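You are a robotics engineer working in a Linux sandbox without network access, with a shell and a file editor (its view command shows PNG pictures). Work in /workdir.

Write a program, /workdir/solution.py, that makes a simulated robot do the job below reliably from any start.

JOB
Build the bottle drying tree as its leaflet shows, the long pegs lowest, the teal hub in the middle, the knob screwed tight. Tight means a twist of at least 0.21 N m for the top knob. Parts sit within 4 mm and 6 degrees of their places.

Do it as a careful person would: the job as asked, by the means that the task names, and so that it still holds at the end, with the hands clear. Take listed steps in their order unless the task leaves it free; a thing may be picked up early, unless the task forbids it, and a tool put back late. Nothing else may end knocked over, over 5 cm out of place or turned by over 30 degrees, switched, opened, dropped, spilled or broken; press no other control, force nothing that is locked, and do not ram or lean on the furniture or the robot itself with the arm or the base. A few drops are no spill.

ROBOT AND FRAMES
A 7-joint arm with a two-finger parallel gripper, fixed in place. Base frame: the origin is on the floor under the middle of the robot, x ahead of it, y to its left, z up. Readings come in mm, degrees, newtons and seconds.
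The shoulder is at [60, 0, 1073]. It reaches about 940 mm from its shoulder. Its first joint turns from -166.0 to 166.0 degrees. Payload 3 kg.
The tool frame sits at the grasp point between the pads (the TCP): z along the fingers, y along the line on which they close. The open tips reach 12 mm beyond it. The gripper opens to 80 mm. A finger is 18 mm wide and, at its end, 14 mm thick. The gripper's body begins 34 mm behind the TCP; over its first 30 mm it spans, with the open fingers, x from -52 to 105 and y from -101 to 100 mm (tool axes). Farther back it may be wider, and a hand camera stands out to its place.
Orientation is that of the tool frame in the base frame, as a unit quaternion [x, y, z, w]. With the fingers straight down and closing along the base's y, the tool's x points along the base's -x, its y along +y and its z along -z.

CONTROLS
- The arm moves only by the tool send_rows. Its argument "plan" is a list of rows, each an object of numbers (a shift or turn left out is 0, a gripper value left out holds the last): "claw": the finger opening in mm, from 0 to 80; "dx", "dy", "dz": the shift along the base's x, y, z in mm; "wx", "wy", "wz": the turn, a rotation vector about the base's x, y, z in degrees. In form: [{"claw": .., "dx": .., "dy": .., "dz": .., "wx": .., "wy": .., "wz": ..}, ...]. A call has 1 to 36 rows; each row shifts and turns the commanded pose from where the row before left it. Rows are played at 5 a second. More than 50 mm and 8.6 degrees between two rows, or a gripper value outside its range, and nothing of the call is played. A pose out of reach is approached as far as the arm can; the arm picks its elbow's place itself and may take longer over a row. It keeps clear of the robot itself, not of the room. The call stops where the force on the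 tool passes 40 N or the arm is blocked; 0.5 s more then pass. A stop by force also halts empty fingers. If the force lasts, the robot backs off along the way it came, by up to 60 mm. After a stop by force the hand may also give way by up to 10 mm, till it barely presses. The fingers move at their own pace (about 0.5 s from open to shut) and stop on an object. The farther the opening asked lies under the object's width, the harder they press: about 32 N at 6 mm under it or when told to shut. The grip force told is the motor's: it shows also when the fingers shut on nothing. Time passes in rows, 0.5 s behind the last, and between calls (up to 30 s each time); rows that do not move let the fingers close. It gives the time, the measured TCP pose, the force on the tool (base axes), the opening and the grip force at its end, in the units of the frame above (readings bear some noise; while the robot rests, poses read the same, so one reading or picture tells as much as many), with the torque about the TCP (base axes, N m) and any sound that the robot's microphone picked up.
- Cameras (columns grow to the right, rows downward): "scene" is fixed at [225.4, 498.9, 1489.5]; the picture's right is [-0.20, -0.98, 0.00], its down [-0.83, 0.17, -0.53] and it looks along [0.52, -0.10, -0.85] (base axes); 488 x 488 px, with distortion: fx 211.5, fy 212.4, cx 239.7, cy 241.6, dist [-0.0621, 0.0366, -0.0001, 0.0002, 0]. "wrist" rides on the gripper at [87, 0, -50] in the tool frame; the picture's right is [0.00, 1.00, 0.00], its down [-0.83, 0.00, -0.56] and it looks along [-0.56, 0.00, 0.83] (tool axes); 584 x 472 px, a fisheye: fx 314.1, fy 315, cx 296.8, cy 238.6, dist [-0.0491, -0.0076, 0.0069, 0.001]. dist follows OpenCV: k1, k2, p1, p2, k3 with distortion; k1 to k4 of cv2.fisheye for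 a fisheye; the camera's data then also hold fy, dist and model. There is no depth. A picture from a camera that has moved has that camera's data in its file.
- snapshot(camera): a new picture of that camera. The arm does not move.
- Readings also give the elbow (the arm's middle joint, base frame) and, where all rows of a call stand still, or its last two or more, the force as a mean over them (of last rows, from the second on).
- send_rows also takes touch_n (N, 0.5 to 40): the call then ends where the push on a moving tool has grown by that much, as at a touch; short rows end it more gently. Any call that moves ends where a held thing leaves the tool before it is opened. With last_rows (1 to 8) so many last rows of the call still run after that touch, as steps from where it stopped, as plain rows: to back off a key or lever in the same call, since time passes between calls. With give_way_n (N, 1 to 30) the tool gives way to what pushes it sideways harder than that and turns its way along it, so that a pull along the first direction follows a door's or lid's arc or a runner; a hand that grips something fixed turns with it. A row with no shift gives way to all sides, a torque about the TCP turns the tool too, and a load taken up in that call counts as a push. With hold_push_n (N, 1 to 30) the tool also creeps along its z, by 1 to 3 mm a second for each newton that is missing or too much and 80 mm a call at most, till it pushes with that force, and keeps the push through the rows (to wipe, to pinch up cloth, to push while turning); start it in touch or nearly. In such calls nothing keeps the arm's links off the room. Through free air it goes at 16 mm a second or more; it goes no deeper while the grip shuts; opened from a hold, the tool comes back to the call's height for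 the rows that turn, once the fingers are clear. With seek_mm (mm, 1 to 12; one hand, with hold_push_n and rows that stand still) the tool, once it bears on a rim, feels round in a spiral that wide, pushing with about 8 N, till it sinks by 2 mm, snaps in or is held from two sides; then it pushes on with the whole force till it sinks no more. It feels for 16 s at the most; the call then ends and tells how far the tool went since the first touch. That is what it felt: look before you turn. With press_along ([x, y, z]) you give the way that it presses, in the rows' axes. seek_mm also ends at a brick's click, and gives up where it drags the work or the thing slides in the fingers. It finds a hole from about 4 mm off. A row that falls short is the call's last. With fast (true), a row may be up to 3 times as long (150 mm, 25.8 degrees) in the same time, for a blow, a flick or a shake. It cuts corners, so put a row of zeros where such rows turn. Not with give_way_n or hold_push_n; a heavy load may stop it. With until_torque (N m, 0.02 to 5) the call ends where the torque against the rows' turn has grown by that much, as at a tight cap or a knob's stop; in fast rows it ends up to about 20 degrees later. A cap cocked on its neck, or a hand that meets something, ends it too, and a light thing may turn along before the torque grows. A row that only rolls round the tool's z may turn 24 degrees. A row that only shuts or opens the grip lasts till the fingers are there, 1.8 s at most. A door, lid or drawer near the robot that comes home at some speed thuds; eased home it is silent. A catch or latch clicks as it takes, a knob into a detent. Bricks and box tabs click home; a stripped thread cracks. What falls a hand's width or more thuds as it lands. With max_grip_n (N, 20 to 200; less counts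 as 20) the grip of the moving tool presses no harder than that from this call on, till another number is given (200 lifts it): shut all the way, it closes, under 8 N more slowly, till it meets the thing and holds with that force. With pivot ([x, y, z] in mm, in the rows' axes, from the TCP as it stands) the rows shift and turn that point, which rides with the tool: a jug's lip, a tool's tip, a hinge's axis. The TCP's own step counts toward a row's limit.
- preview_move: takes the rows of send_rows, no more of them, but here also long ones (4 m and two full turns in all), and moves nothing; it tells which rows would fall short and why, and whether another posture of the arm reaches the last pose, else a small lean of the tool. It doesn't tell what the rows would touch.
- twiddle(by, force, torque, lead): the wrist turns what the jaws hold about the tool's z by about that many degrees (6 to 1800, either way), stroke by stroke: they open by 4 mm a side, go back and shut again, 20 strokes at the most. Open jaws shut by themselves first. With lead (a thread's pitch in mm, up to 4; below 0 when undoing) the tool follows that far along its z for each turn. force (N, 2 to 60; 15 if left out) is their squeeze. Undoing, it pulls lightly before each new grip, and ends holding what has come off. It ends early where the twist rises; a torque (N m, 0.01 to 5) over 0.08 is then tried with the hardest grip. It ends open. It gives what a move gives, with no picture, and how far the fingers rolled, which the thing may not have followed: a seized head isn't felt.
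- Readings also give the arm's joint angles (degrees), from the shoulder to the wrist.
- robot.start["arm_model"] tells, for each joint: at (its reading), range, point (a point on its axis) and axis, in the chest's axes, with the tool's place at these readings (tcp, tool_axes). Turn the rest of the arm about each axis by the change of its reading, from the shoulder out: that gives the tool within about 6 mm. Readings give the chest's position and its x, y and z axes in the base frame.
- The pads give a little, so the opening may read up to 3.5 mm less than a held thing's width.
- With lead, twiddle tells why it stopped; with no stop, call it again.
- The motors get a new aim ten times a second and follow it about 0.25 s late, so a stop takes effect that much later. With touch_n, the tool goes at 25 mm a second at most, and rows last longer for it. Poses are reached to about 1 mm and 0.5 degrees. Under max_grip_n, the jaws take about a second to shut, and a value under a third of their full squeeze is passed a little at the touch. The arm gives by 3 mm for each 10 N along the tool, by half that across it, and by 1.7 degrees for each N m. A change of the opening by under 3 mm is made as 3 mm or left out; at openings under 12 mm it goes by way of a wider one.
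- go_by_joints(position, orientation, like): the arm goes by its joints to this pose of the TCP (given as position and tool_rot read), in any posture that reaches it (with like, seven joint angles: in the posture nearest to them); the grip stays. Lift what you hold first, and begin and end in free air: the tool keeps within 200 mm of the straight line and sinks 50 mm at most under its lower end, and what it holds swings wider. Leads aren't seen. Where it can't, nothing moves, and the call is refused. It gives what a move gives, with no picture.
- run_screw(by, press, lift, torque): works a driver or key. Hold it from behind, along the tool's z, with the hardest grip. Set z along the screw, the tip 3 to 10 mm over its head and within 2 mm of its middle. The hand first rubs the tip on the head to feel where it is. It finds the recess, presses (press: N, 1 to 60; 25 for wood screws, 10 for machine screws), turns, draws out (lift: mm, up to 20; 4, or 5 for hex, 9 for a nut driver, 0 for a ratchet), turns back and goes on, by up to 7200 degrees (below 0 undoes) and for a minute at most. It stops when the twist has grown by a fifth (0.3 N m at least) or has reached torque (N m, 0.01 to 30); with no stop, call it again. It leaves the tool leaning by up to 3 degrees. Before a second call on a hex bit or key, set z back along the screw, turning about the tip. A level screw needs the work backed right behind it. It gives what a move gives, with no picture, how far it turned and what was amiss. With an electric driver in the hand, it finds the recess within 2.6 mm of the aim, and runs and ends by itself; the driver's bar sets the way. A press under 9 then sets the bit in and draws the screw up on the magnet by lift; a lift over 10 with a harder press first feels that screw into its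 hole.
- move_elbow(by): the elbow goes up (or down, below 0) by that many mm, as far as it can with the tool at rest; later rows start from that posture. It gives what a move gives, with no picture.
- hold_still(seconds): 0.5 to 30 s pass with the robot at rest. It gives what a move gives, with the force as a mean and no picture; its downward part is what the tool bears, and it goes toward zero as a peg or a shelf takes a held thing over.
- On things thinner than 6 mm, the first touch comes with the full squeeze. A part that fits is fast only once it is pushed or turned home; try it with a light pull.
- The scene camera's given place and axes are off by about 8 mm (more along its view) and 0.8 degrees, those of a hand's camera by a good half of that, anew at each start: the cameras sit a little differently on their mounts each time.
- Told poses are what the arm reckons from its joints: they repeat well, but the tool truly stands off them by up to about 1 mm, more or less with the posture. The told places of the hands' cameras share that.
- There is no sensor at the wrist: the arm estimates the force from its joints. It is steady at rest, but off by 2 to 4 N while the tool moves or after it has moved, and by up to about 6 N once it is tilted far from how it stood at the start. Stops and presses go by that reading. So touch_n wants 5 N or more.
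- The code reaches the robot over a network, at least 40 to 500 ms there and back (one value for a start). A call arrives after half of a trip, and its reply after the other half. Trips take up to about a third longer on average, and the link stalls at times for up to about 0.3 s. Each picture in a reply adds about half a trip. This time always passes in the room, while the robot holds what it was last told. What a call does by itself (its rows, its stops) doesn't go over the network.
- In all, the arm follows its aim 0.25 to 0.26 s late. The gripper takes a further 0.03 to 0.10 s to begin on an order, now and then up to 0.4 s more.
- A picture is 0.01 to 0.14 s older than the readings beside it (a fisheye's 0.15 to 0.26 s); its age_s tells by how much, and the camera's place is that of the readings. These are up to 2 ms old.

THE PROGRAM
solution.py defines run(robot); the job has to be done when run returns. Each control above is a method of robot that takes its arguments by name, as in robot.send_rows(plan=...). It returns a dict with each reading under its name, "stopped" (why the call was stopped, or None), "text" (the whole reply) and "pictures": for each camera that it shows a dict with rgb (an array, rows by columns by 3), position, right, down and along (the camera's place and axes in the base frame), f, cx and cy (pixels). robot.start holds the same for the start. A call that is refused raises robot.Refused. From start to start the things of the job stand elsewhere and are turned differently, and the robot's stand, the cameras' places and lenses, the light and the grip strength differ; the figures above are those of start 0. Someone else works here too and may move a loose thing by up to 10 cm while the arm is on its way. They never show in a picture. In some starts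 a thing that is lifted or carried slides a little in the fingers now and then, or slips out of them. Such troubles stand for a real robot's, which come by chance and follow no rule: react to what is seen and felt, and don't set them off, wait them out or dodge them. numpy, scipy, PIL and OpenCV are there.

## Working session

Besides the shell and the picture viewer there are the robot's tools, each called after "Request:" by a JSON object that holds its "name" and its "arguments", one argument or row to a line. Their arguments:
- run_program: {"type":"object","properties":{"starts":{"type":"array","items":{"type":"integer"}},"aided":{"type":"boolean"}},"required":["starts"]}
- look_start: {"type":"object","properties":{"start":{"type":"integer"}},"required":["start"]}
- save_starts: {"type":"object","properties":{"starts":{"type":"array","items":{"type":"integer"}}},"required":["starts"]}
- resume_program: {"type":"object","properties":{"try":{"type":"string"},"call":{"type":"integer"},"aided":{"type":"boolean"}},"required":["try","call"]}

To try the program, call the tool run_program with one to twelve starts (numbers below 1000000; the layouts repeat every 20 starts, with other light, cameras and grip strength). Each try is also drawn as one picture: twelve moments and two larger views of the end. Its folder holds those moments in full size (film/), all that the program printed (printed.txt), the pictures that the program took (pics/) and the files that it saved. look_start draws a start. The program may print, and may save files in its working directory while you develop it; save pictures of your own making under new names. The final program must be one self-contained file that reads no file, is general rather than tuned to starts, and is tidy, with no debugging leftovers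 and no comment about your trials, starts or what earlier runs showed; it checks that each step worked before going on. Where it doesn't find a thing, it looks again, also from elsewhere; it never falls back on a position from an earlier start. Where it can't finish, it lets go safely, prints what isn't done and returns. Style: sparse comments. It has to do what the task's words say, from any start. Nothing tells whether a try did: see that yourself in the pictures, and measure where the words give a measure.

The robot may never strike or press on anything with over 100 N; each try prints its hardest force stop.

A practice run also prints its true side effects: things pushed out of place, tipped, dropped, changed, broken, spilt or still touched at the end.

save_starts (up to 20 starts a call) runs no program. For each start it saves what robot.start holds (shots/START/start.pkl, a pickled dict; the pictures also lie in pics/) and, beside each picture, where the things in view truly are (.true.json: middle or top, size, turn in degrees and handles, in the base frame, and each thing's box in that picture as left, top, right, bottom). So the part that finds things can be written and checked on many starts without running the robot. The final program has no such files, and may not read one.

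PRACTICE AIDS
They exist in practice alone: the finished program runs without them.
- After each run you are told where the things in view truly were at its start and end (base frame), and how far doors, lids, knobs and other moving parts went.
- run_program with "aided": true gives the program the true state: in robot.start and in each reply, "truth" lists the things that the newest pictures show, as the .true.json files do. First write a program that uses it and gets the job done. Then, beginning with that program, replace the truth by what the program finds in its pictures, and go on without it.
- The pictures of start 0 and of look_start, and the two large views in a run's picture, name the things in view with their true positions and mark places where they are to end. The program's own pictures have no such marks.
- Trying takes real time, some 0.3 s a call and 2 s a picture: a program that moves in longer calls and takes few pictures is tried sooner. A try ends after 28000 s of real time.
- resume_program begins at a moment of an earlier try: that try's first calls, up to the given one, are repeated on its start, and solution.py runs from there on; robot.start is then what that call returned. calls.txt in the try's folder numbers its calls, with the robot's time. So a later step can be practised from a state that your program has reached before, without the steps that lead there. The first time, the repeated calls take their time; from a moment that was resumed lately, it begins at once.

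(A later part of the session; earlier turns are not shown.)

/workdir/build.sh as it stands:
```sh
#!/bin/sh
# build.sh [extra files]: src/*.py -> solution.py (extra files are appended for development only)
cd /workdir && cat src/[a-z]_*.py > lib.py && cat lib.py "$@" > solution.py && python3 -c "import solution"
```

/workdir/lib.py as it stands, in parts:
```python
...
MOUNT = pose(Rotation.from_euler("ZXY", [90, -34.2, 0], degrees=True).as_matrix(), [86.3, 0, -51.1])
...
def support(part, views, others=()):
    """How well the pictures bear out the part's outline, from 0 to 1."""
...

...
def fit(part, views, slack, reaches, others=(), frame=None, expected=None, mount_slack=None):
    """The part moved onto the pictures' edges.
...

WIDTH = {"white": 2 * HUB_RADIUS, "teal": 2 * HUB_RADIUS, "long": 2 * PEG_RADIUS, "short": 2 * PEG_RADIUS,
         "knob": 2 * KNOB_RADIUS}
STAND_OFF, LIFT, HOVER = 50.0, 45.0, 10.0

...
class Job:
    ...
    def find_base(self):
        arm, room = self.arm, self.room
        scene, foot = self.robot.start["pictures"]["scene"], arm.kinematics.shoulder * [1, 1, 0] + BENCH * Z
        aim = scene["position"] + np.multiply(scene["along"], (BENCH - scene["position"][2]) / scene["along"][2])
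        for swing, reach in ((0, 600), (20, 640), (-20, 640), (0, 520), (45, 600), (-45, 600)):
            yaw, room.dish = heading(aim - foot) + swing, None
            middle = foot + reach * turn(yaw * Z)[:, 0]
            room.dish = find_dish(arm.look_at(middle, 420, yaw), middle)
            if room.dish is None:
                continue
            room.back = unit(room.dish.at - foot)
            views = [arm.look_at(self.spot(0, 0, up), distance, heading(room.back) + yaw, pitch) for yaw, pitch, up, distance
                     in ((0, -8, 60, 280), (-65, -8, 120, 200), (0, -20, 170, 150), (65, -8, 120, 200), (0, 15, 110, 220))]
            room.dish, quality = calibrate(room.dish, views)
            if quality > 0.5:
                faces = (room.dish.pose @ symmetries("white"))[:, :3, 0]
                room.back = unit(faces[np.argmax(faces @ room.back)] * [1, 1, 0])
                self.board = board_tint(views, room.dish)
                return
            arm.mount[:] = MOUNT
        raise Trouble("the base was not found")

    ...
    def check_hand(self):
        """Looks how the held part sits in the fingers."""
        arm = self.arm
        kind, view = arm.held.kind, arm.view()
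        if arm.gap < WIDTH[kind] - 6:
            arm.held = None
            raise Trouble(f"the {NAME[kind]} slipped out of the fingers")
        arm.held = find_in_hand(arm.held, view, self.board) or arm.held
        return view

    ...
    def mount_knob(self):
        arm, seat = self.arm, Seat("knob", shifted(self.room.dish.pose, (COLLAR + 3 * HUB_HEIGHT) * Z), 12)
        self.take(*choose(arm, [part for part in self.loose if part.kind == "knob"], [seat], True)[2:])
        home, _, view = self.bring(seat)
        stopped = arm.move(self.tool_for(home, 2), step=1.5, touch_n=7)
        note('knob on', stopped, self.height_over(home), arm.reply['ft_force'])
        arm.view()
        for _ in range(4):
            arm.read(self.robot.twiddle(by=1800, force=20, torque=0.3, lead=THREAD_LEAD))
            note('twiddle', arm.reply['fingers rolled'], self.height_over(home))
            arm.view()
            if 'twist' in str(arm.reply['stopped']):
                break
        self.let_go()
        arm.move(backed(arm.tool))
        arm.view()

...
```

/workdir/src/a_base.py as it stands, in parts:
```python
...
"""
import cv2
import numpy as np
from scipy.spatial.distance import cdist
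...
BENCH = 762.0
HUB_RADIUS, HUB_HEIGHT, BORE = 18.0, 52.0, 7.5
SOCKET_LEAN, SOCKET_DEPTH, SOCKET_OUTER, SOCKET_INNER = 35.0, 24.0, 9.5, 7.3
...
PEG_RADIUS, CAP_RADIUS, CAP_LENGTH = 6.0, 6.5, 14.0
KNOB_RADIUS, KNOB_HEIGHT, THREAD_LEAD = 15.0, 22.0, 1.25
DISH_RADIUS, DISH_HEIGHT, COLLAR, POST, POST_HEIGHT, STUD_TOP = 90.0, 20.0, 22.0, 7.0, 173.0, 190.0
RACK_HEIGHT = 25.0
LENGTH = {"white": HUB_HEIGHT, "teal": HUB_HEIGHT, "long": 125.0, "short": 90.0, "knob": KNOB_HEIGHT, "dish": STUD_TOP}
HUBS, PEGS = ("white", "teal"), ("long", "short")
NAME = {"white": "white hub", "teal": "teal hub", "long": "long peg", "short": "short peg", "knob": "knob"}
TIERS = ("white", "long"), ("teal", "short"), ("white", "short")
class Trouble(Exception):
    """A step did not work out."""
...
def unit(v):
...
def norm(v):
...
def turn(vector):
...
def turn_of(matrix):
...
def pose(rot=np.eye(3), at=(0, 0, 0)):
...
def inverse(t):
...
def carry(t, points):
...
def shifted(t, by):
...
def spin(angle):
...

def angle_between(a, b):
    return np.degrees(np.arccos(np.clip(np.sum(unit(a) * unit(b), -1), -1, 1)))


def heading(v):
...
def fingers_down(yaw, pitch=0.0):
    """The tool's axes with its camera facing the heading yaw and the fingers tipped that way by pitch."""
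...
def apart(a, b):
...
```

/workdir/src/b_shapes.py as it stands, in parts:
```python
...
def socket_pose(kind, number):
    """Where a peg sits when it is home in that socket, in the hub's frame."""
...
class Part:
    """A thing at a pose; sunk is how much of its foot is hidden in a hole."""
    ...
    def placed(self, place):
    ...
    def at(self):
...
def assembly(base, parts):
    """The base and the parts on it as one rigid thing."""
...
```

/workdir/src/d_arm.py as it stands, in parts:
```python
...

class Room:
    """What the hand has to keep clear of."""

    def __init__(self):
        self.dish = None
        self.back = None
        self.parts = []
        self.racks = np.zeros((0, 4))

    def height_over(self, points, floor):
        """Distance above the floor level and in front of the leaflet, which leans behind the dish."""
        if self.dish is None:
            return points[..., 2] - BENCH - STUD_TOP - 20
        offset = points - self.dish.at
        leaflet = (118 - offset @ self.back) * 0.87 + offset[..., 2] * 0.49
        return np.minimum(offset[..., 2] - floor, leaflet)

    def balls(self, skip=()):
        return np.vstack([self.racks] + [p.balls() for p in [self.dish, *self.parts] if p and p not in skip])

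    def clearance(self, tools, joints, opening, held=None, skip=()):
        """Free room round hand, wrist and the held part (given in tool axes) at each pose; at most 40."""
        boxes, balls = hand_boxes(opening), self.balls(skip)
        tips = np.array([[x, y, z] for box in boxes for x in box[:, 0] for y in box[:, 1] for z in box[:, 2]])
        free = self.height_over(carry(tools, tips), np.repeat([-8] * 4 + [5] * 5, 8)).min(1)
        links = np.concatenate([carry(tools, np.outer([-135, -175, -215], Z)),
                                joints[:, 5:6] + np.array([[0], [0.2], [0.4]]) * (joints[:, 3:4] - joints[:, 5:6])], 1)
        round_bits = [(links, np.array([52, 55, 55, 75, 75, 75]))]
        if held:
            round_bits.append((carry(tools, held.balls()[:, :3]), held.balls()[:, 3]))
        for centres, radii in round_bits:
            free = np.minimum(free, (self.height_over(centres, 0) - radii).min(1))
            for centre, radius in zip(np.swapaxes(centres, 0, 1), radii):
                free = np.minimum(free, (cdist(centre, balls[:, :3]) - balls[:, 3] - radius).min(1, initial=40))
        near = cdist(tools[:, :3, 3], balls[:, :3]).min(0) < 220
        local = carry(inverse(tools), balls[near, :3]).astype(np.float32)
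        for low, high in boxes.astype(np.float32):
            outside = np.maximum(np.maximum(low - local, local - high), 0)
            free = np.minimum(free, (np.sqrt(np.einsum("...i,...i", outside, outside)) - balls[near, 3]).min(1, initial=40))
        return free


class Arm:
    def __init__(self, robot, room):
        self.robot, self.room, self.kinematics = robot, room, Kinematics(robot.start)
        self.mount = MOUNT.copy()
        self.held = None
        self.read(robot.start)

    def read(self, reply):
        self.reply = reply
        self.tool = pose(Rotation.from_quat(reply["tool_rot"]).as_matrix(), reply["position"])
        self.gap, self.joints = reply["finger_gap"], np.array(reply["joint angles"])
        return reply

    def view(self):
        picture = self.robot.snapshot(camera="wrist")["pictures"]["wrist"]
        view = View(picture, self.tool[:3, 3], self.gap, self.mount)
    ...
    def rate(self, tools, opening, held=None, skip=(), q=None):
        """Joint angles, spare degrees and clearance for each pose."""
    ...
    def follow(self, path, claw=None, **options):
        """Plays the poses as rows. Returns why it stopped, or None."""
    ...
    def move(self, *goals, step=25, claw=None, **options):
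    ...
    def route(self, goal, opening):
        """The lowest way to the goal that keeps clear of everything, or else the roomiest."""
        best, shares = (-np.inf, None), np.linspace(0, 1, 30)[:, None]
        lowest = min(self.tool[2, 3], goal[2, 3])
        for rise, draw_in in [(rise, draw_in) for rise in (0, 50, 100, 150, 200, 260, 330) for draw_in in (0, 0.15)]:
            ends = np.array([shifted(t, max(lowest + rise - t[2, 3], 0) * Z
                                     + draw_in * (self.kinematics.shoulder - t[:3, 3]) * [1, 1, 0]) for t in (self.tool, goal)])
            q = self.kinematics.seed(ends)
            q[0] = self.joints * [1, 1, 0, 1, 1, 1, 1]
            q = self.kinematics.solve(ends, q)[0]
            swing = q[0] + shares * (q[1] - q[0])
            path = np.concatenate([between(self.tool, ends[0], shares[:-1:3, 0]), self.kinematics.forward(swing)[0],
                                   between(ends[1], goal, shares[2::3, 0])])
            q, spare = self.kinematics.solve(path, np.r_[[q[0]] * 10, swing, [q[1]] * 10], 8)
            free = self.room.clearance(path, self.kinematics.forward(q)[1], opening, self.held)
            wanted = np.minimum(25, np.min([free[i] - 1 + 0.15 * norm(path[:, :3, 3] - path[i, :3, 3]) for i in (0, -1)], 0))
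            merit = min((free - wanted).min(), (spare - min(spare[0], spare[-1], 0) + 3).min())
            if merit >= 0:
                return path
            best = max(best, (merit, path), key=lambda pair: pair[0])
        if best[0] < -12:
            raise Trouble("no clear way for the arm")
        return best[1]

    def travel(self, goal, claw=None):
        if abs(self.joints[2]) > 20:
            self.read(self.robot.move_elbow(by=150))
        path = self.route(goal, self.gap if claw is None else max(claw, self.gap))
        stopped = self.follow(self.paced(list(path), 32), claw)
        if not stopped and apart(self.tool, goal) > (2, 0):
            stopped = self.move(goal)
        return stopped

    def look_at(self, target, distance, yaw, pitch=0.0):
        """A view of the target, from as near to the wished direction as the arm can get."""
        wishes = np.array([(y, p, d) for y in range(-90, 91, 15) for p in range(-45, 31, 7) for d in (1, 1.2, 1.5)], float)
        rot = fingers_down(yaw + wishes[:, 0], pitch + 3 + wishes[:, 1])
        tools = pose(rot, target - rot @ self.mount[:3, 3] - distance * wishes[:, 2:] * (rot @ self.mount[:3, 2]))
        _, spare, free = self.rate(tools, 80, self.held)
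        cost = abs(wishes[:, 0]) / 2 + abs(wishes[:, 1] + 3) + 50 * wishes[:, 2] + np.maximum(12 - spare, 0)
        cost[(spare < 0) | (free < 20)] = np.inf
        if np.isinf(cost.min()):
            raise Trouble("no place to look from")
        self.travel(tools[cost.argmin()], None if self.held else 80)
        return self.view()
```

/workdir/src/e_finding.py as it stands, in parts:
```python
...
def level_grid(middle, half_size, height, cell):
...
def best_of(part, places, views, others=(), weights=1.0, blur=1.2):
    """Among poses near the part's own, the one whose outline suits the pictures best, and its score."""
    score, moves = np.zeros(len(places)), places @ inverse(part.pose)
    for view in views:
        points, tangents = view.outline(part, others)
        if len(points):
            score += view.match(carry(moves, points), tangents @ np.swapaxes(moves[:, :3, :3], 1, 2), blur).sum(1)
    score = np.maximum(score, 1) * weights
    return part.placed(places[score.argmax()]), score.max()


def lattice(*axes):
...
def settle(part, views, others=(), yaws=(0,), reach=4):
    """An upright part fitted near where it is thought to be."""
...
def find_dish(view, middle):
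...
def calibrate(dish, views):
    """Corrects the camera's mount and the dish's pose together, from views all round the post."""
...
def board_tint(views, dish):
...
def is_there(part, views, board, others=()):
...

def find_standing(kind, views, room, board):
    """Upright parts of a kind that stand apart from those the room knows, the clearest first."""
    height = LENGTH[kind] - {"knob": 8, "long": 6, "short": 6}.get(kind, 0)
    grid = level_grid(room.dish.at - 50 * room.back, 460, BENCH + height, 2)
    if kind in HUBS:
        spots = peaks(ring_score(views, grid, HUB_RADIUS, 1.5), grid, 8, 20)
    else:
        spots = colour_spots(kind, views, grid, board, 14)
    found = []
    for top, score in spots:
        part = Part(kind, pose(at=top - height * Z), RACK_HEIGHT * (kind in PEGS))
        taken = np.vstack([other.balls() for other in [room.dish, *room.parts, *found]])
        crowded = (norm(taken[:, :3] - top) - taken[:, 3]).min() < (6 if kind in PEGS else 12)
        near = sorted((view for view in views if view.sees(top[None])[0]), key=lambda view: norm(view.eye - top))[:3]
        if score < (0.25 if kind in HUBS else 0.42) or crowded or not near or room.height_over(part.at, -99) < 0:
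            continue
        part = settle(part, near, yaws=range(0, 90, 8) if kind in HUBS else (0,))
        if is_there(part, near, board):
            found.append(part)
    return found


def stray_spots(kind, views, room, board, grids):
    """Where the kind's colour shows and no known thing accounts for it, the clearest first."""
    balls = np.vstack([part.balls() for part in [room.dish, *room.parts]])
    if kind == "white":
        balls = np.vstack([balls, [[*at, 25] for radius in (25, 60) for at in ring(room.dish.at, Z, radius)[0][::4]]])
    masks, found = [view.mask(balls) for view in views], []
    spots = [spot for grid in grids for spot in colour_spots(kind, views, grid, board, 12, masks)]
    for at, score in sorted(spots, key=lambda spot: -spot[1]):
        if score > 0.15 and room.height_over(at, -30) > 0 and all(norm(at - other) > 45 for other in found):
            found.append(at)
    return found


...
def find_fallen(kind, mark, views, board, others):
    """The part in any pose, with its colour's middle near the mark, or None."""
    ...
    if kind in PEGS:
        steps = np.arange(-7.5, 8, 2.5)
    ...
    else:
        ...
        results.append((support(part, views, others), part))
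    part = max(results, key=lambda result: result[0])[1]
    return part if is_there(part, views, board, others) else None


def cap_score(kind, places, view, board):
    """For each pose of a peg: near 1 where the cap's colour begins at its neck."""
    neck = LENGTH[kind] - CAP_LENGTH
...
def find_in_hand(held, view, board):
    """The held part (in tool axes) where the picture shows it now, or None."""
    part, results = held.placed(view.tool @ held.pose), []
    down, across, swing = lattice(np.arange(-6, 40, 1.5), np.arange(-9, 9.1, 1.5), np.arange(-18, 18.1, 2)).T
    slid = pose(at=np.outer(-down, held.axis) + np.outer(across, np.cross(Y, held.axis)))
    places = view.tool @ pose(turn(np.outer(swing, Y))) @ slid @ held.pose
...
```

```bash
cd /workdir && cp -r src src_old && python3 - <<'EOF'
import re
def sub(path, old, new, count=1):
    s=open(path).read(); assert old in s, (path, old); open(path,'w').write(s.replace(old,new,count))

# --- base
sub('src/a_base.py','HUBS, PEGS = ','''WIDTH = {"white": 2 * HUB_RADIUS, "teal": 2 * HUB_RADIUS, "long": 2 * PEG_RADIUS, "short": 2 * PEG_RADIUS,
         "knob": 2 * KNOB_RADIUS}
HUBS, PEGS = ''')
sub('src/a_base.py','''def angle_between''','''def turned_about(point, vector):
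    return pose(at=point) @ pose(turn(vector)) @ pose(at=-point)


def angle_between''')

# --- arm
s=open('src/d_arm.py').read()
a=s.index('class Room:'); b=s.index('    def clearance')
s=s[:a]+'''class Room:
    """The things on the bench. origin is where the base first stood; back points from there to the leaflet."""

    def __init__(self):
        self.origin = self.back = self.dish = self.knob = None
        self.loose, self.hubs, self.pegs = [], [], {}
        self.holes, self.planned = [], []

    @property
    def tree(self):
        return [part for part in (self.dish, *self.hubs, *self.pegs.values(), self.knob) if part]

    @property
    def parts(self):
        return self.tree + self.loose + self.planned

    def around(self, part):
        return [other for other in self.parts if other is not part and norm(other.at - part.at) < 190]

    def spot(self, right, back):
        return self.origin + right * np.cross(self.back, Z) + back * self.back

    def height_over(self, points, floor):
        """Distance above the floor level and in front of the leaflet, which leans behind the dish."""
        if self.origin is None:
            return points[..., 2] - BENCH - STUD_TOP - 20
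        offset = points - self.origin
        leaflet = (118 - offset @ self.back) * 0.87 + offset[..., 2] * 0.49
        return np.minimum(offset[..., 2] - floor, leaflet)

    def balls(self, skip=()):
        racks = np.reshape([[*(hole.at + 10 * Z), 26] for hole in self.holes], (-1, 4))
        return np.vstack([racks] + [part.balls() for part in self.parts if part not in skip])

'''+s[b:]
s=s.replace('np.repeat([-8] * 4 + [5] * 5, 8)','np.repeat([-14] * 4 + [5] * 5, 8)')
s=s.replace('''        self.held = None
        self.read(robot.start)
''','''        self.held, self.lost_at, self.wary = None, None, False
        self.read(robot.start)
''')
s=s.replace('''np.array(reply["joint angles"])
        return reply''','''np.array(reply["joint angles"])
        if self.held and self.gap < WIDTH[self.held.kind] - 6:
            kind, self.held, self.lost_at = self.held.kind, None, self.tool[:3, 3]
            raise Trouble(f"the {NAME[kind]} slipped out of the fingers")
        return reply''')
s=s.replace('''        lowest = min(self.tool[2, 3], goal[2, 3])
        for rise, draw_in in [(rise, draw_in) for rise in (0, 50, 100, 150, 200, 260, 330) for draw_in in (0, 0.15)]:''','''        lowest, rises = min(self.tool[2, 3], goal[2, 3]), (0, 50, 100, 150, 200, 260, 330)[3 * self.wary:]
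        for rise, draw_in in [(rise, draw_in) for rise in rises for draw_in in (0, 0.15)]:''')
s=s.replace('''        if not stopped and apart(self.tool, goal) > (2, 0):
            stopped = self.move(goal)
        return stopped
''','''        if not stopped and apart(self.tool, goal)[0] > 2:
            stopped = self.move(goal)
        self.wary = bool(stopped) or max(apart(self.tool, goal)) > 5
        if self.wary:
            raise Trouble("the arm was held up on its way")
''')
s=s.replace('''    def look_at(self, target, distance, yaw, pitch=0.0):
        """A view of the target, from as near to the wished direction as the arm can get."""''','''    def look_at(self, target, distance, yaw=0.0, pitch=0.0):
        """A view of the target from about that direction; at yaw 0 the camera faces the back of the bench."""''')
s=s.replace('rot = fingers_down(yaw + wishes[:, 0],','rot = fingers_down(heading(self.room.back) + yaw + wishes[:, 0],')
open('src/d_arm.py','w').write(s)

# --- finding
sub('src/e_finding.py','grid = level_grid(room.dish.at - 50 * room.back, 460,','grid = level_grid(room.spot(0, -50), 460,')
sub('src/e_finding.py','for other in [room.dish, *room.parts, *found]]','for other in room.parts + found]')
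sub('src/e_finding.py','for part in [room.dish, *room.parts]]','for part in room.parts]')
sub('src/e_finding.py','''    part = max(results, key=lambda result: result[0])[1]
    return part if''','''    part = max(results, key=lambda result: result[0])[1]
    if part.tilt < 6:
        part = part.placed(shifted(spin(heading(part.pose[:3, 0])), part.at))
    elif kind not in HUBS:
        part = part.placed(pose(turn(heading(part.axis) * Z) @ turn(part.tilt * Y), part.at))
    return part if''')
sub('src/e_finding.py','''    down, across, swing = lattice(np.arange(-6, 40, 1.5), np.arange(-9, 9.1, 1.5), np.arange(-18, 18.1, 2)).T
''','''    far, wide = (40, 9) if held.kind in PEGS else (16, 7.5) if held.kind in HUBS else (10, 4.5)
    down, across, swing = lattice(np.arange(-6, far, 1.5), np.arange(-wide, wide + 1, 1.5), np.arange(-18, 19, 2)).T
''')
sub('src/e_finding.py','''def find_standing(''','''def refit(part, views, others):
    """The part fitted close to where it is thought to stand, lie or sit."""
    if not part.fallen:
        return settle(part, views, others, (-6, 0, 6) if part.kind in HUBS else (0,), 6)
    if part.kind in PEGS:
        return fit(part, views, [1, 1, 3, 2, 2, 0.01], (6, 4, 3, 2, 2), others)
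    return fit(part, views, [0.7, 0.7, 2, 0.3, 0.3, 2.5 if part.kind in HUBS else 0.01], (5, 4, 3, 2, 2), others)


def find_standing(''')
EOF
cat > src/f_planning.py <<'EOF'


# ---------------------------------------------------------------- choosing grips

STAND_OFF, LIFT = 50.0, 45.0


def open_width(kind):
    return WIDTH[kind] + 22


def backed(tools, by=STAND_OFF):
    return shifted(tools, -by * tools[..., :3, 2])


def symmetries(kind):
    return spin(np.arange(0.0, 360, 90 if kind in HUBS else 15))


def grips_for(kind, fallen=False):
    """Tool poses in the part's frame, each with a cost.

    An option gives the tool's pitch, its depth under the part's top, how far it stays back, and the cost.
    """
    if kind in HUBS:
        options = [(0, 9, 0, 0), (0, 3, 0, 15), (20, 8, 0, 6), (-20, 8, 0, 6), (-38, 10, 0, 10), (-57, 14, 0, 4)]
        odd = [(57, 12, 0, 10)] + [(pitch, 48, 8, 20) for pitch in (-150, -120, 120, 150, 180)]
    elif kind == "knob":
        options = [(0, 7.5, 0, 0), (-35, 6, 0, 10), (-20, 6, 0, 10), (15, 6, 0, 10)]
        odd = [(pitch, 11 + 5 * (abs(pitch) > 120), 0, 10) for pitch in (-150, -115, -90, -65, 65, 90, 115, 150, 180)]
    else:
        options = [(pitch, min(34, (28 - 6.5 * abs(np.sin(np.radians(pitch)))) / np.cos(np.radians(pitch))) - less, 0,
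                    abs(pitch + 10) / 8 + 25 * (pitch < -45) + 2 * less)
                   for pitch in (-62, -50, -42, -32, -20, -10, 0, 12, 24, 36, 48) for less in (0, 5)]
        odd = [(side * pitch, 25, back, 25 + back) for side in (1, -1)
               for pitch, back in ((90, 0), (90, 7), (78, 0), (78, 8.6), (68, 3), (68, 9.4))]
    between_sockets = 45 * (kind == "white")
    return [(backed(pose(fingers_down(between_sockets, pitch), (LENGTH[kind] - depth) * Z), back), cost)
            for pitch, depth, back, cost in options + odd * fallen]


def effort(arm, stations, opening, skip=(), held=None):
    """Joint angles at the first of the stations, and a cost for passing them all (inf: impossible).

    A held part counts at the last station only.
    """
    q, spare, free = arm.rate(stations[0], opening, skip=skip)
    for tools in stations[1:]:
        good = (spare > 0) & (free > 2)
        if good.any():
            _, also_spare, also_free = arm.rate(tools[good], opening, held if tools is stations[-1] else None, skip, q[good])
            spare[good], free[good] = np.minimum(spare[good], also_spare), np.minimum(free[good], also_free)
    cost = 30 * np.exp(-np.maximum(spare, 0) / 8) + 60 * np.exp(-np.maximum(free - 2, 0) / 4)
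    return q, np.where((spare > 0) & (free > 2), cost, np.inf)


class Seat:
    """Places where a part may go, moving along their z.

    Heights count from there: the part begins to enter at entry, is safely in under inside, and may be let go
    at one of the stops.
    """

    def __init__(self, kind, places, entry, inside, stops=(0,)):
        self.kind, self.places, self.stops = kind, np.reshape(places, (-1, 4, 4)), np.array(stops, float)
        self.entry, self.inside, self.hover = entry, inside, entry + (35 if kind in PEGS else 20)
        self.axis = self.places[0, :3, 2]

    def homes(self, grip):
        """The poses in which the part may end, and a cost for each."""
        homes = (self.places[:, None] @ symmetries(self.kind)).reshape(-1, 4, 4)
        askew = self.kind == "knob" and angle_between(grip[:3, 2], -Z) > 3.5
        return homes, np.full(len(homes), np.inf if askew else 0.0)

    def ways_in(self, arm, grip):
        """For each home: its pose, the stop to let go at, joint angles and cost."""
        homes, liking = self.homes(grip)
        tools = np.repeat(homes @ grip, len(self.stops), 0)
        last = shifted(tools, np.outer(np.tile(self.stops, len(homes)), self.axis))
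        hover = shifted(tools, self.hover * self.axis)
        halfway = shifted(last, (hover - last)[:, :3, 3] / 2)
        q, cost = effort(arm, [last, hover, halfway, backed(last), backed(last, 25)], open_width(self.kind) + 8)
        cost, rows = cost.reshape(len(homes), -1), np.arange(len(homes))
        first = np.isfinite(cost).argmax(1)
        cost = np.minimum(cost[rows, first], cost[rows, np.minimum(first + 2, len(self.stops) - 1)] + 5)
        return homes, self.stops[first], q[rows * len(self.stops) + first], cost + liking + 0.5 * self.stops[first]


class Rest(Seat):
    """The roomiest spots on the board. A part is set down there as upright (a peg: as flat) as the hand can turn it."""

    def __init__(self, kind, room):
        spots = np.array([room.spot(right, back) for right in range(-240, 241, 40) for back in (-60, -100, -140, -175)])
        spots, balls = spots[norm(spots - room.dish.at) > 175], room.balls()
        free = (cdist(spots[:, :2], balls[:, :2]) - balls[:, 3]).min(1)
        super().__init__(kind, pose(at=spots[np.argsort(-free)[:5]]), 6, 12)

    def homes(self, grip):
        leans = np.arange(-165, 181, 15)
        cost = 3.0 * abs(abs(leans) - 90 * (self.kind in PEGS))
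        leans = pose(turn(np.outer(leans, grip[:3, 1])))
        cost[angle_between((leans @ grip)[:, :3, 2], -Z) > 60] = np.inf
        best = np.argsort(cost)[:4]
        leaning = Part(self.kind, leans[best])
        leans = shifted(leaning.pose, -LENGTH[self.kind] / 2 * leaning.pose[:, :3, 2] * [1, 1, 0] - np.outer(leaning.lowest, Z))
        homes = (self.places[:, None] @ spin(np.arange(0, 360, 45))).reshape(-1, 1, 4, 4) @ leans
        return homes.reshape(-1, 4, 4), np.tile(cost[best], len(homes))


def ways_to_take(arm, part, grip):
    """For each turn of the part that looks the same: its pose, joint angles and cost."""
    places, opening = part.pose @ symmetries(part.kind), open_width(part.kind)
    tools, held = places @ grip, Part(part.kind, inverse(grip)) if part.fallen else None
    q, cost = effort(arm, [tools, backed(tools), backed(tools, 22), shifted(tools, LIFT * Z)], opening, [part], held)
    tips = carry(tools, lattice([-9, 9], [-opening / 2 - 14, opening / 2 + 14], [12]))
    cost[tips[..., 2].min(1) < part.lowest + 0.5] = np.inf
    return places, q, cost + 0.01 * abs(q - arm.joints).sum(1)


def choose(arm, parts, seats):
    """The hardest seat that can be filled, as (cost, seat, part, the part's turned pose, grip), or None."""
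    best = {}
    for grip, liking in grips_for(seats[0].kind, any(part.fallen for part in parts)):
        takes = [(part, *ways_to_take(arm, part, grip)) for part in parts]
        takes = [take for take in takes if np.isfinite(take[3]).any()]
        for seat in seats if takes else ():
            q_put, put = seat.ways_in(arm, grip)[2:]
            for part, places, q_take, take in takes:
                cost = liking + take + (put + 0.03 * abs(q_take[:, None] - q_put).sum(2)).min(1)
                cost += 0.2 * min(norm(part.at - arm.room.dish.at), 180) - 36
                if cost.min() < best.get(seat, [np.inf])[0]:
                    best[seat] = cost.min(), seat, part, places[cost.argmin()], grip
    return max(best.values(), key=lambda plan: plan[0], default=None)
EOF
cat > src/g_job.py <<'EOF'


# ---------------------------------------------------------------- looking round

class Lookout:
    """Keeps the room's record in step with what the camera shows."""

    def __init__(self, arm):
        self.arm, self.room, self.board = arm, arm.room, None

    def find_base(self):
        arm, room = self.arm, self.room
        scene, foot = arm.robot.start["pictures"]["scene"], arm.kinematics.shoulder * [1, 1, 0] + BENCH * Z
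        aim = scene["position"] + np.multiply(scene["along"], (BENCH - scene["position"][2]) / scene["along"][2])
        for swing, reach in ((0, 600), (20, 640), (-20, 640), (0, 520), (45, 600), (-45, 600)):
            room.origin, room.dish, room.back = None, None, turn((heading(aim - foot) + swing) * Z)[:, 0]
            room.dish = find_dish(arm.look_at(foot + reach * room.back, 420), foot + reach * room.back)
            if room.dish is None:
                continue
            room.origin, room.back = room.dish.at, unit(room.dish.at - foot)
            views = [arm.look_at(room.origin + up * Z, distance, yaw, pitch) for up, distance, yaw, pitch in
                     ((60, 280, 0, -8), (120, 200, -65, -8), (170, 150, 0, -20), (120, 200, 65, -8), (110, 220, 0, 15))]
            room.dish, quality = calibrate(room.dish, views)
            if quality > 0.5:
                faces = (room.dish.pose @ symmetries("white"))[:, :3, 0]
                room.origin, room.back = room.dish.at, unit(faces[np.argmax(faces @ room.back)] * [1, 1, 0])
                self.board = board_tint(views, room.dish)
                return
            arm.mount[:] = MOUNT
        raise Trouble("the base was not found")

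    def move_tree(self, place):
        change = place @ inverse(self.room.dish.pose)
        for part in self.room.tree:
            part.pose = change @ part.pose

    def find_tree_again(self):
        arm, room = self.arm, self.room
        for yaw in (0, -50, 50):
            rim = find_dish(arm.look_at(room.dish.at, 460, yaw), room.dish.at)
            if rim is None:
                continue
            self.move_tree(shifted(room.dish.pose, rim.at - room.dish.at))
            views = [arm.look_at(room.dish.at + 110 * Z, 240, side, -8) for side in (-60, 0, 60)]
            tree = settle(assembly(room.dish, room.tree[1:]), views, yaws=range(-45, 45, 5))
            if support(tree, views) > 0.4:
                return self.move_tree(tree.pose)
        raise Trouble("the base was not found")

    def drift(self, view):
        """How far the tree, seen from here, stands from its place in the record; None if it isn't there."""
        room, held = self.room, self.arm.held
        tree, others = assembly(room.dish, room.hubs), [*room.pegs.values(), held.placed(view.tool @ held.pose)]
        seen = fit(tree, [view], [2, 2, 0.01, 0.01, 0.01, 0.01], (6, 4, 3, 2, 2), others)
        return seen.at - tree.at if support(seen, [view], others) > 0.3 else None

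    def sight(self, part, views=()):
        """The part as the pictures show it in about that place, or None. On doubt it is looked at from elsewhere."""
        views, others = list(views), self.room.around(part)
        for yaw in (0, -55, 55):
            if yaw or not views:
                views.append(self.arm.look_at(part.middle, 200, yaw, -10))
            seen = refit(part, views, others)
            if is_there(seen, views, self.board, others):
                return seen
        return None

    def missing(self, kind):
        wanted = sum((hub == kind) + 4 * (peg == kind) for hub, peg in TIERS) + (kind == "knob")
        return wanted - sum(part.kind == kind for part in [*self.room.parts, self.arm.held] if part)

    def record(self, part):
        room = self.room
        room.loose.append(part)
        if part.sunk and not part.fallen:
            room.holes = [hole for hole in room.holes if norm(hole.at - part.at) > 15] + [part]

    def search(self, first=False):
        """Finds the parts that are not accounted for, standing or fallen."""
        arm, room, views, tried = self.arm, self.room, [], []
        for number, (back, *angle) in enumerate(((-70, 350, 0, -10), (-30, 300, 40, -20), (-150, 380, -40, -15))):
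            latest = [arm.look_at(room.spot(right, back), *angle) for right in (-270, -100, 100, 270)]
            views += latest
            for kind in filter(self.missing, NAME):
                for part in find_standing(kind, latest, room, self.board):
                    part = self.missing(kind) and (part if first else self.sight(part))
                    if part:
                        self.record(part)
            if arm.lost_at is not None and any(map(self.missing, NAME)):
                under = arm.lost_at * [1, 1, 0] + BENCH * Z
                views += [arm.look_at(under, 280, 25 * number + yaw, -25) for yaw in (-70, 20)]
            if arm.lost_at is not None or number == 2:
                for kind in filter(self.missing, NAME):
                    self.search_fallen(kind, views, tried)
            if not any(map(self.missing, NAME)):
                return

    def search_fallen(self, kind, views, tried):
        arm, room = self.arm, self.room
        grids = [level_grid(room.dish.at, 480 if up < 45 else 130, BENCH + up, 3) for up in range(-6, 200, 12)]
        spots = stray_spots(kind, views, room, self.board, grids, room.origin if arm.lost_at is None else arm.lost_at)
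        for spot in [spot for spot in spots if all(was != kind or norm(spot - at) > 30 for was, at in tried)][:4]:
            tried.append((kind, spot))
            close = [arm.look_at(spot, 200, yaw, pitch) for yaw, pitch in ((0, -25), (-60, 0), (60, 0))]
            grids = [level_grid(spot, 45, spot[2] + up, 1.5) for up in range(-30, 31, 3)]
            marks = stray_spots(kind, close, room, self.board, grids, spot)
            part = marks and find_fallen(kind, marks[0], close, self.board, room.parts)
            if part:
                self.record(part)
            if not self.missing(kind):
                return


# ---------------------------------------------------------------- the job

NUDGES = np.array([0 * X, 0 * X, X, -X, Y, -Y])
SAG = turned_about(SOCKET_DEPTH * Z, 3 * Y)
SNUG, TIGHT = 0.15, 0.4


class Job:
    def __init__(self, robot):
        self.robot, self.room = robot, Room()
        self.arm = Arm(robot, self.room)
        self.lookout = Lookout(self.arm)
        self.written_off, self.tree_moved, self.tight = {}, False, False

    # seats

    def hub_seat(self, level):
        height = COLLAR + level * HUB_HEIGHT
        entry = STUD_TOP - height
        return Seat(TIERS[level][0], shifted(self.room.dish.pose, height * Z), entry, entry - 26, np.arange(0, entry - 30, 3))

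    def knob_seat(self):
        height = COLLAR + len(TIERS) * HUB_HEIGHT
        return Seat("knob", shifted(self.room.dish.pose, height * Z), STUD_TOP - height, STUD_TOP - height - 2.4)

    def parking(self, kind):
        """A free hole of the rack for a peg, the board for other parts."""
        holes = [hole.pose for hole in self.room.holes
                 if hole.kind == kind and all(norm(part.at - hole.at) > 15 for part in self.room.loose)]
        return Seat(kind, holes, RACK_HEIGHT, RACK_HEIGHT - 12) if holes else Rest(kind, self.room)

    # handling

    def stock(self, kind):
        """The loose parts of a kind; those that have gone missing are searched for."""
        missing = self.lookout.missing
        if missing(kind) > self.written_off.get(kind, 0) or all(part.kind != kind for part in self.room.loose):
            self.lookout.search()
            self.written_off = {other: missing(other) for other in NAME}
        parts = [part for part in self.room.loose if part.kind == kind]
        if not parts:
            raise Trouble(f"no {NAME[kind]} was found")
        return parts

    def take(self, part, place, grip):
        arm, room, kind = self.arm, self.room, part.kind
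        part.pose = place
        arm.travel(backed(place @ grip), open_width(kind))
        seen = self.lookout.sight(part, [arm.view()])
        if seen is None:
            room.loose = [other for other in room.loose if other is not part and not (part.sunk and other.kind == kind)]
            room.holes = [hole for hole in room.holes if hole is not part]
            raise Trouble(f"the {NAME[kind]} was no longer where it had been")
        part.pose = place if part.fallen else seen.pose
        goal = part.pose @ grip
        if apart(arm.tool, backed(goal))[0] > 20:
            arm.travel(backed(goal), open_width(kind))
        room.loose.remove(part)
        arm.move(backed(goal, 40), goal, step=5, touch_n=14)
        if apart(arm.tool, goal)[0] < 3.5:
            arm.grip(0)
        if abs(arm.gap - WIDTH[kind]) > 4:
            arm.lost_at = part.middle
            self.let_go(kind)
            raise Trouble(f"the fingers missed the {NAME[kind]}")
        arm.held = Part(kind, inverse(arm.tool) @ part.pose)
        arm.move(shifted(arm.tool, LIFT * (part.axis if part.sunk else Z)), step=12)
        self.check_hand()

    def fetch(self, seats):
        """Takes up a part for one of the seats, after setting it aside if need be. Returns that seat."""
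        for _ in range(4):
            parts = self.stock(seats[0].kind)
            fallen = [part for part in parts if part.fallen]
            if fallen and self.set_aside(fallen):
                continue
            plan = choose(self.arm, fallen, seats) or choose(self.arm, parts, seats)
            if plan:
                self.take(*plan[2:])
                return plan[1]
            if not self.set_aside(parts):
                break
        raise Trouble(f"there is no way to take a {NAME[seats[0].kind]} to its place")

    def check_hand(self):
        """Looks how the held part sits in the fingers."""
        view = self.arm.view()
        self.arm.held = find_in_hand(self.arm.held, view, self.lookout.board) or self.arm.held
        return view

    def bring(self, seat):
        """Carries the held part to over its seat. Returns its pose when home, and the stop to let go at."""
        arm = self.arm
        for _ in range(3):
            grip = inverse(arm.held.pose)
            homes, stops, q, cost = seat.ways_in(arm, grip)
            best = np.argmin(cost + 0.03 * abs(q - arm.joints).sum(1))
            if np.isinf(cost[best]):
                raise Trouble(f"the {NAME[seat.kind]} could not be put in as it was held")
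            arm.travel(shifted(homes[best] @ grip, seat.hover * seat.axis))
            view = self.check_hand()
            if max(apart(grip, inverse(arm.held.pose))) < 4:
                break
        drift = self.lookout.drift(view) if seat.places[0, 2, 3] > BENCH + 10 else 0 * Z
        if drift is None:
            self.tree_moved = True
            raise Trouble("the base was no longer where it had been")
        return shifted(homes[best], drift), stops[best]

    def put(self, seat):
        """Brings the held part into the seat and keeps hold of it. Returns its pose when home."""
        arm = self.arm

        def go(level, **options):
            return arm.move(shifted(aim, level * seat.axis) @ inverse(arm.held.pose), **options)

        def height():
            return ((arm.tool @ arm.held.pose)[:3, 3] - aim[:3, 3]) @ seat.axis

        for nudge in NUDGES * (1.3 if seat.kind == "knob" else 2):
            home, stop = self.bring(seat)
            aim = shifted(home, seat.places[0, :3, :3] @ nudge)
            if not go(seat.entry + 3, step=4, touch_n=10):
                go(stop or -6, step=2, touch_n=10)
            if abs(height() - stop) > 3:
                self.check_hand()
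            if stop + 3 < height() < seat.inside and seat.kind != "knob":
                go(stop or -3, step=2, touch_n=20)
            if -4.5 < height() < seat.inside:
                return home
            go(seat.hover, step=8)
        raise Trouble(f"the {NAME[seat.kind]} would not go in")

    def let_go(self, kind):
        arm, self.arm.held = self.arm, None
        arm.grip(open_width(kind) + 8)
        arm.move(backed(arm.tool))

    def set_down(self, seat):
        part = Part(seat.kind, self.put(seat), 0 if isinstance(seat, Rest) else RACK_HEIGHT)
        self.let_go(seat.kind)
        if part.fallen:
            self.arm.lost_at = part.middle
        else:
            self.lookout.record(part)

    def set_aside(self, parts):
        """Moves one of the parts to where it is easy to take. Returns whether that could be done."""
        plan = choose(self.arm, parts, [self.parking(parts[0].kind)])
        if plan:
            self.take(*plan[2:])
            self.set_down(plan[1])
        return bool(plan)

    def empty_hand(self):
        arm = self.arm
        for seat_for in (self.parking, lambda kind: Rest(kind, self.room)):
            if arm.held:
                with suppress(Trouble):
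                    self.set_down(seat_for(arm.held.kind))
        if arm.held:
            with suppress(Trouble):
                arm.move(shifted(arm.tool, (BENCH - arm.held.placed(arm.tool @ arm.held.pose).lowest) * Z), step=4, touch_n=8)
                arm.lost_at = arm.tool[:3, 3]
                self.let_go(arm.held.kind)

    # steps

    def mount_hub(self, level):
        lookout, seat = self.lookout, self.hub_seat(level)
        hub = lookout.missing(seat.kind) and lookout.sight(Part(seat.kind, seat.places[0]))
        if not hub:
            self.fetch([seat])
            self.put(seat)
            self.let_go(seat.kind)
            hub = lookout.sight(Part(seat.kind, seat.places[0]), [self.arm.view()])
        if not hub or abs(hub.at[2] - seat.places[0, 2, 3]) > 3.5:
            self.arm.lost_at = self.room.dish.at
            raise Trouble(f"the {NAME[seat.kind]} is not down on the post")
        self.room.hubs.append(hub.placed(pose(spin(heading(hub.pose[:3, 0]))[:3, :3], seat.places[0, :3, 3])))

    def make_room(self):
        """Moves away the parts from which the growing tree would keep the hand."""
        room, future = self.room, []
        for level, (hub_kind, peg_kind) in enumerate(TIERS):
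            hub = Part(hub_kind, self.hub_seat(level).places[0])
            future += [hub] + [Part(peg_kind, hub.pose @ socket_pose(hub_kind, number) @ SAG) for number in range(4)]
            seat = self.hub_seat(level + 1) if level + 1 < len(TIERS) else self.knob_seat()
            parts = self.stock(seat.kind)
            room.planned = future
            plan = choose(self.arm, parts, [seat])
            room.planned = []
            if not plan or plan[0] > 50:
                self.set_aside(parts)

    def turn_hub(self, level, angle):
        """Notes that a hub has turned on the post, and its pegs with it."""
        room = self.room
        for part in [room.hubs[level]] + [peg for (tier, _), peg in room.pegs.items() if tier == level]:
            part.pose = turned_about(room.dish.at, angle * Z) @ part.pose

    def mount_peg(self, level):
        arm, room = self.arm, self.room
        hub, kind = room.hubs[level], TIERS[level][1]
        seats = {Seat(kind, hub.pose @ socket_pose(hub.kind, number), SOCKET_DEPTH, SOCKET_DEPTH - 12): number
                 for number in range(4) if (level, number) not in room.pegs}
        seat = self.fetch(list(seats))
        self.put(seat)
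        askew = turn_of(hub.pose[:3, :3] @ room.dish.pose[:3, :3].T)[2]
        if abs(askew) > 1.2:
            arm.move(turned_about(room.dish.at, -(askew + np.sign(askew)) * Z) @ arm.tool, step=1, touch_n=12)
            self.turn_hub(level, -askew)
        self.let_go(kind)
        view = arm.view()
        if not self.check_peg(level, seats[seat], [view]):
            raise Trouble(f"the {NAME[kind]} did not stay home in its socket")
        seen = refit(hub, [view], room.around(hub))
        self.turn_hub(level, turn_of(seen.pose[:3, :3] @ hub.pose[:3, :3].T)[2])

    def check_peg(self, level, number, views):
        """Whether the socket holds its peg; the record is set to what is seen."""
        room, hub = self.room, self.room.hubs[level]
        room.pegs.pop((level, number), None)
        peg = Part(TIERS[level][1], hub.pose @ socket_pose(hub.kind, number) @ SAG, SOCKET_DEPTH)
        seen = self.lookout.sight(peg, views)
        if seen is None:
            self.arm.lost_at = peg.middle
        elif (seen.at - peg.at) @ peg.axis > 4:
            room.loose.append(seen)
        else:
            room.pegs[level, number] = seen
        return (level, number) in room.pegs

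    def reach_knob(self, depth):
        """Puts the open fingers round the knob on the post, with room for the wrist to turn."""
        arm, knob = self.arm, self.room.knob
        tools = pose(fingers_down(np.arange(0.0, 360, 15)), knob.top - depth * Z)
        stations = [tools, turned_about(knob.at, -45 * Z) @ tools]
        q, cost = effort(arm, stations, open_width("knob"), [knob])
        goal = tools[np.argmin(cost + 0.1 * abs(q - arm.joints).sum(1))]
        if apart(arm.tool, goal)[0] > 15:
            arm.travel(backed(goal), open_width("knob"))
        if arm.move(goal, step=4, touch_n=14):
            raise Trouble("something is in the way to the knob")

    def tighten(self):
        """The last turn, pressing down so that the loose base stays put. Returns whether the twist was felt."""
        arm = self.arm
        self.reach_knob(6)
        arm.grip(0)
        arm.follow(np.array([arm.tool] * 6), hold_push_n=9)
        turns = turned_about(self.room.knob.at, np.outer(np.arange(1, 25) * -1.5, Z))
        stopped = arm.follow(turns @ arm.tool, hold_push_n=9, until_torque=TIGHT)
        arm.follow(shifted(arm.tool, (0 if stopped else 3) * Z)[None], open_width("knob"))
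        return "torque" in str(stopped)

    def mount_knob(self):
        arm, room, seat = self.arm, self.room, self.knob_seat()
        if not room.knob:
            self.fetch([seat])
            self.put(seat)
            room.knob, arm.held = Part("knob", arm.tool @ arm.held.pose), None
        pressed = False
        for _ in range(7):
            if arm.gap > WIDTH["knob"] + 6:
                self.reach_knob(7.5)
            before = arm.tool[2, 3]
            reply = arm.read(self.robot.twiddle(by=1800, force=20, torque=SNUG, lead=THREAD_LEAD))
            room.knob.pose = shifted(room.knob.pose, (arm.tool[2, 3] - before) * Z)
            room.knob = self.lookout.sight(room.knob, [arm.view()])
            if room.knob is None:
                arm.lost_at = room.dish.at
                raise Trouble("the knob came off the post")
            if "twist" in str(reply["stopped"]) and room.knob.at[2] < seat.places[0, 2, 3] + 2.5:
                self.tight = pressed and abs(reply["fingers rolled"]) < 120 or self.tighten()
                if self.tight:
                    return self.let_go("knob")
                pressed = True
        self.let_go("knob")
        raise Trouble("the knob did not come tight")

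    def inspect(self):
        views = [self.arm.look_at(self.room.dish.at + 130 * Z, 270, yaw, -15) for yaw in (-55, 55, 0)]
        for level, number in list(self.room.pegs):
            self.check_peg(level, number, views)

    def attempt(self, step, *arguments):
        """Runs a step, and again after trouble, until the same trouble keeps coming back."""
        troubles = []
        while True:
            try:
                if self.tree_moved:
                    self.lookout.find_tree_again()
                    self.tree_moved = False
                return step(*arguments)
            except (Trouble, self.robot.Refused) as trouble:
                troubles.append(str(trouble))
                self.empty_hand()
                if len(troubles) == 8 or troubles.count(troubles[-1]) == 3:
                    raise Trouble(troubles[-1]) from None

    def open_sockets(self, level):
        return 4 - sum(tier == level for tier, _ in self.room.pegs)

    def left_to_do(self):
        left = []
        for level, (hub, peg) in enumerate(TIERS):
            left += [f"the {NAME[hub]} of tier {level + 1}"] * (level >= len(self.room.hubs))
            left += [f"{self.open_sockets(level)} of the {NAME[peg]}s of tier {level + 1}"] * bool(self.open_sockets(level))
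        return left + ["screwing the knob tight"] * (not self.tight)

    def build(self):
        self.attempt(self.lookout.find_base)
        self.attempt(self.lookout.search, True)
        for _ in range(3):
            for level in range(len(TIERS)):
                if level == len(self.room.hubs):
                    self.attempt(self.mount_hub, level)
                    if level == 0:
                        with suppress(Trouble):
                            self.attempt(self.make_room)
                for _ in range(self.open_sockets(level)):
                    self.attempt(self.mount_peg, level)
            if not self.tight:
                self.attempt(self.mount_knob)
            self.attempt(self.inspect)
            if not self.left_to_do():
                return
        raise Trouble("pegs keep coming out")


def run(robot):
    job = Job(robot)
    try:
        job.build()
        print("The drying tree is built and its knob is tight.")
    except Trouble as trouble:
        print(f"Stopped: {trouble}. Not done: {', '.join(job.left_to_do()) or 'the last look at the tree'}.")
EOF
python3 - <<'EOF'
def sub(path, old, new, count=1):
    s=open(path).read(); assert old in s, (path, old); open(path,'w').write(s.replace(old,new,count))
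import os;os.chdir('/workdir')
sub('src/a_base.py','import cv2\n','from contextlib import suppress\n\nimport cv2\n')
sub('src/e_finding.py','''def stray_spots(kind, views, room, board, grids):
    """Where the kind's colour shows and no known thing accounts for it, the clearest first."""''','''def stray_spots(kind, views, room, board, grids, likely):
    """Where the kind's colour shows and no known thing accounts for it; first what is clear and near the likely place."""''')
sub('src/e_finding.py','''    for at, score in sorted(spots, key=lambda spot: -spot[1]):
        if score > 0.15 and room.height_over(at, -30) > 0 and''','''    for at, score in sorted(spots, key=lambda spot: norm((spot[0] - likely)[:2]) / 1200 - spot[1]):
        if score > 0.15 and (at - room.origin) @ room.back < 150 and room.height_over(at, -30) > -25 and''')
EOF
sed -i 's/ > -25 and all(norm(at - other) > 45 for other in found):/ > -25 \\\n                and all(norm(at - other) > 45 for other in found):/' src/e_finding.py; ./build.sh && grep -n "stray_spots(kind, views, room" -A14 src/e_finding.py | head -20
```

```text
160:def stray_spots(kind, views, room, board, grids, likely):
161-    """Where the kind's colour shows and no known thing accounts for it; first what is clear and near the likely place."""
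162-    balls = np.vstack([part.balls() for part in room.parts])
163-    if kind == "white":
164-        balls = np.vstack([balls, [[*at, 25] for radius in (25, 60) for at in ring(room.dish.at, Z, radius)[0][::4]]])
165-    masks, found = [view.mask(balls) for view in views], []
166-    spots = [spot for grid in grids for spot in colour_spots(kind, views, grid, board, 12, masks)]
167-    for at, score in sorted(spots, key=lambda spot: norm((spot[0] - likely)[:2]) / 1200 - spot[1]):
168-        if score > 0.15 and (at - room.origin) @ room.back < 150 and room.height_over(at, -30) > -25 \
169-                and all(norm(at - other) > 45 for other in found):
170-            found.append(at)
171-    return found
172-
173-
174-def lying_ways(kind):
```

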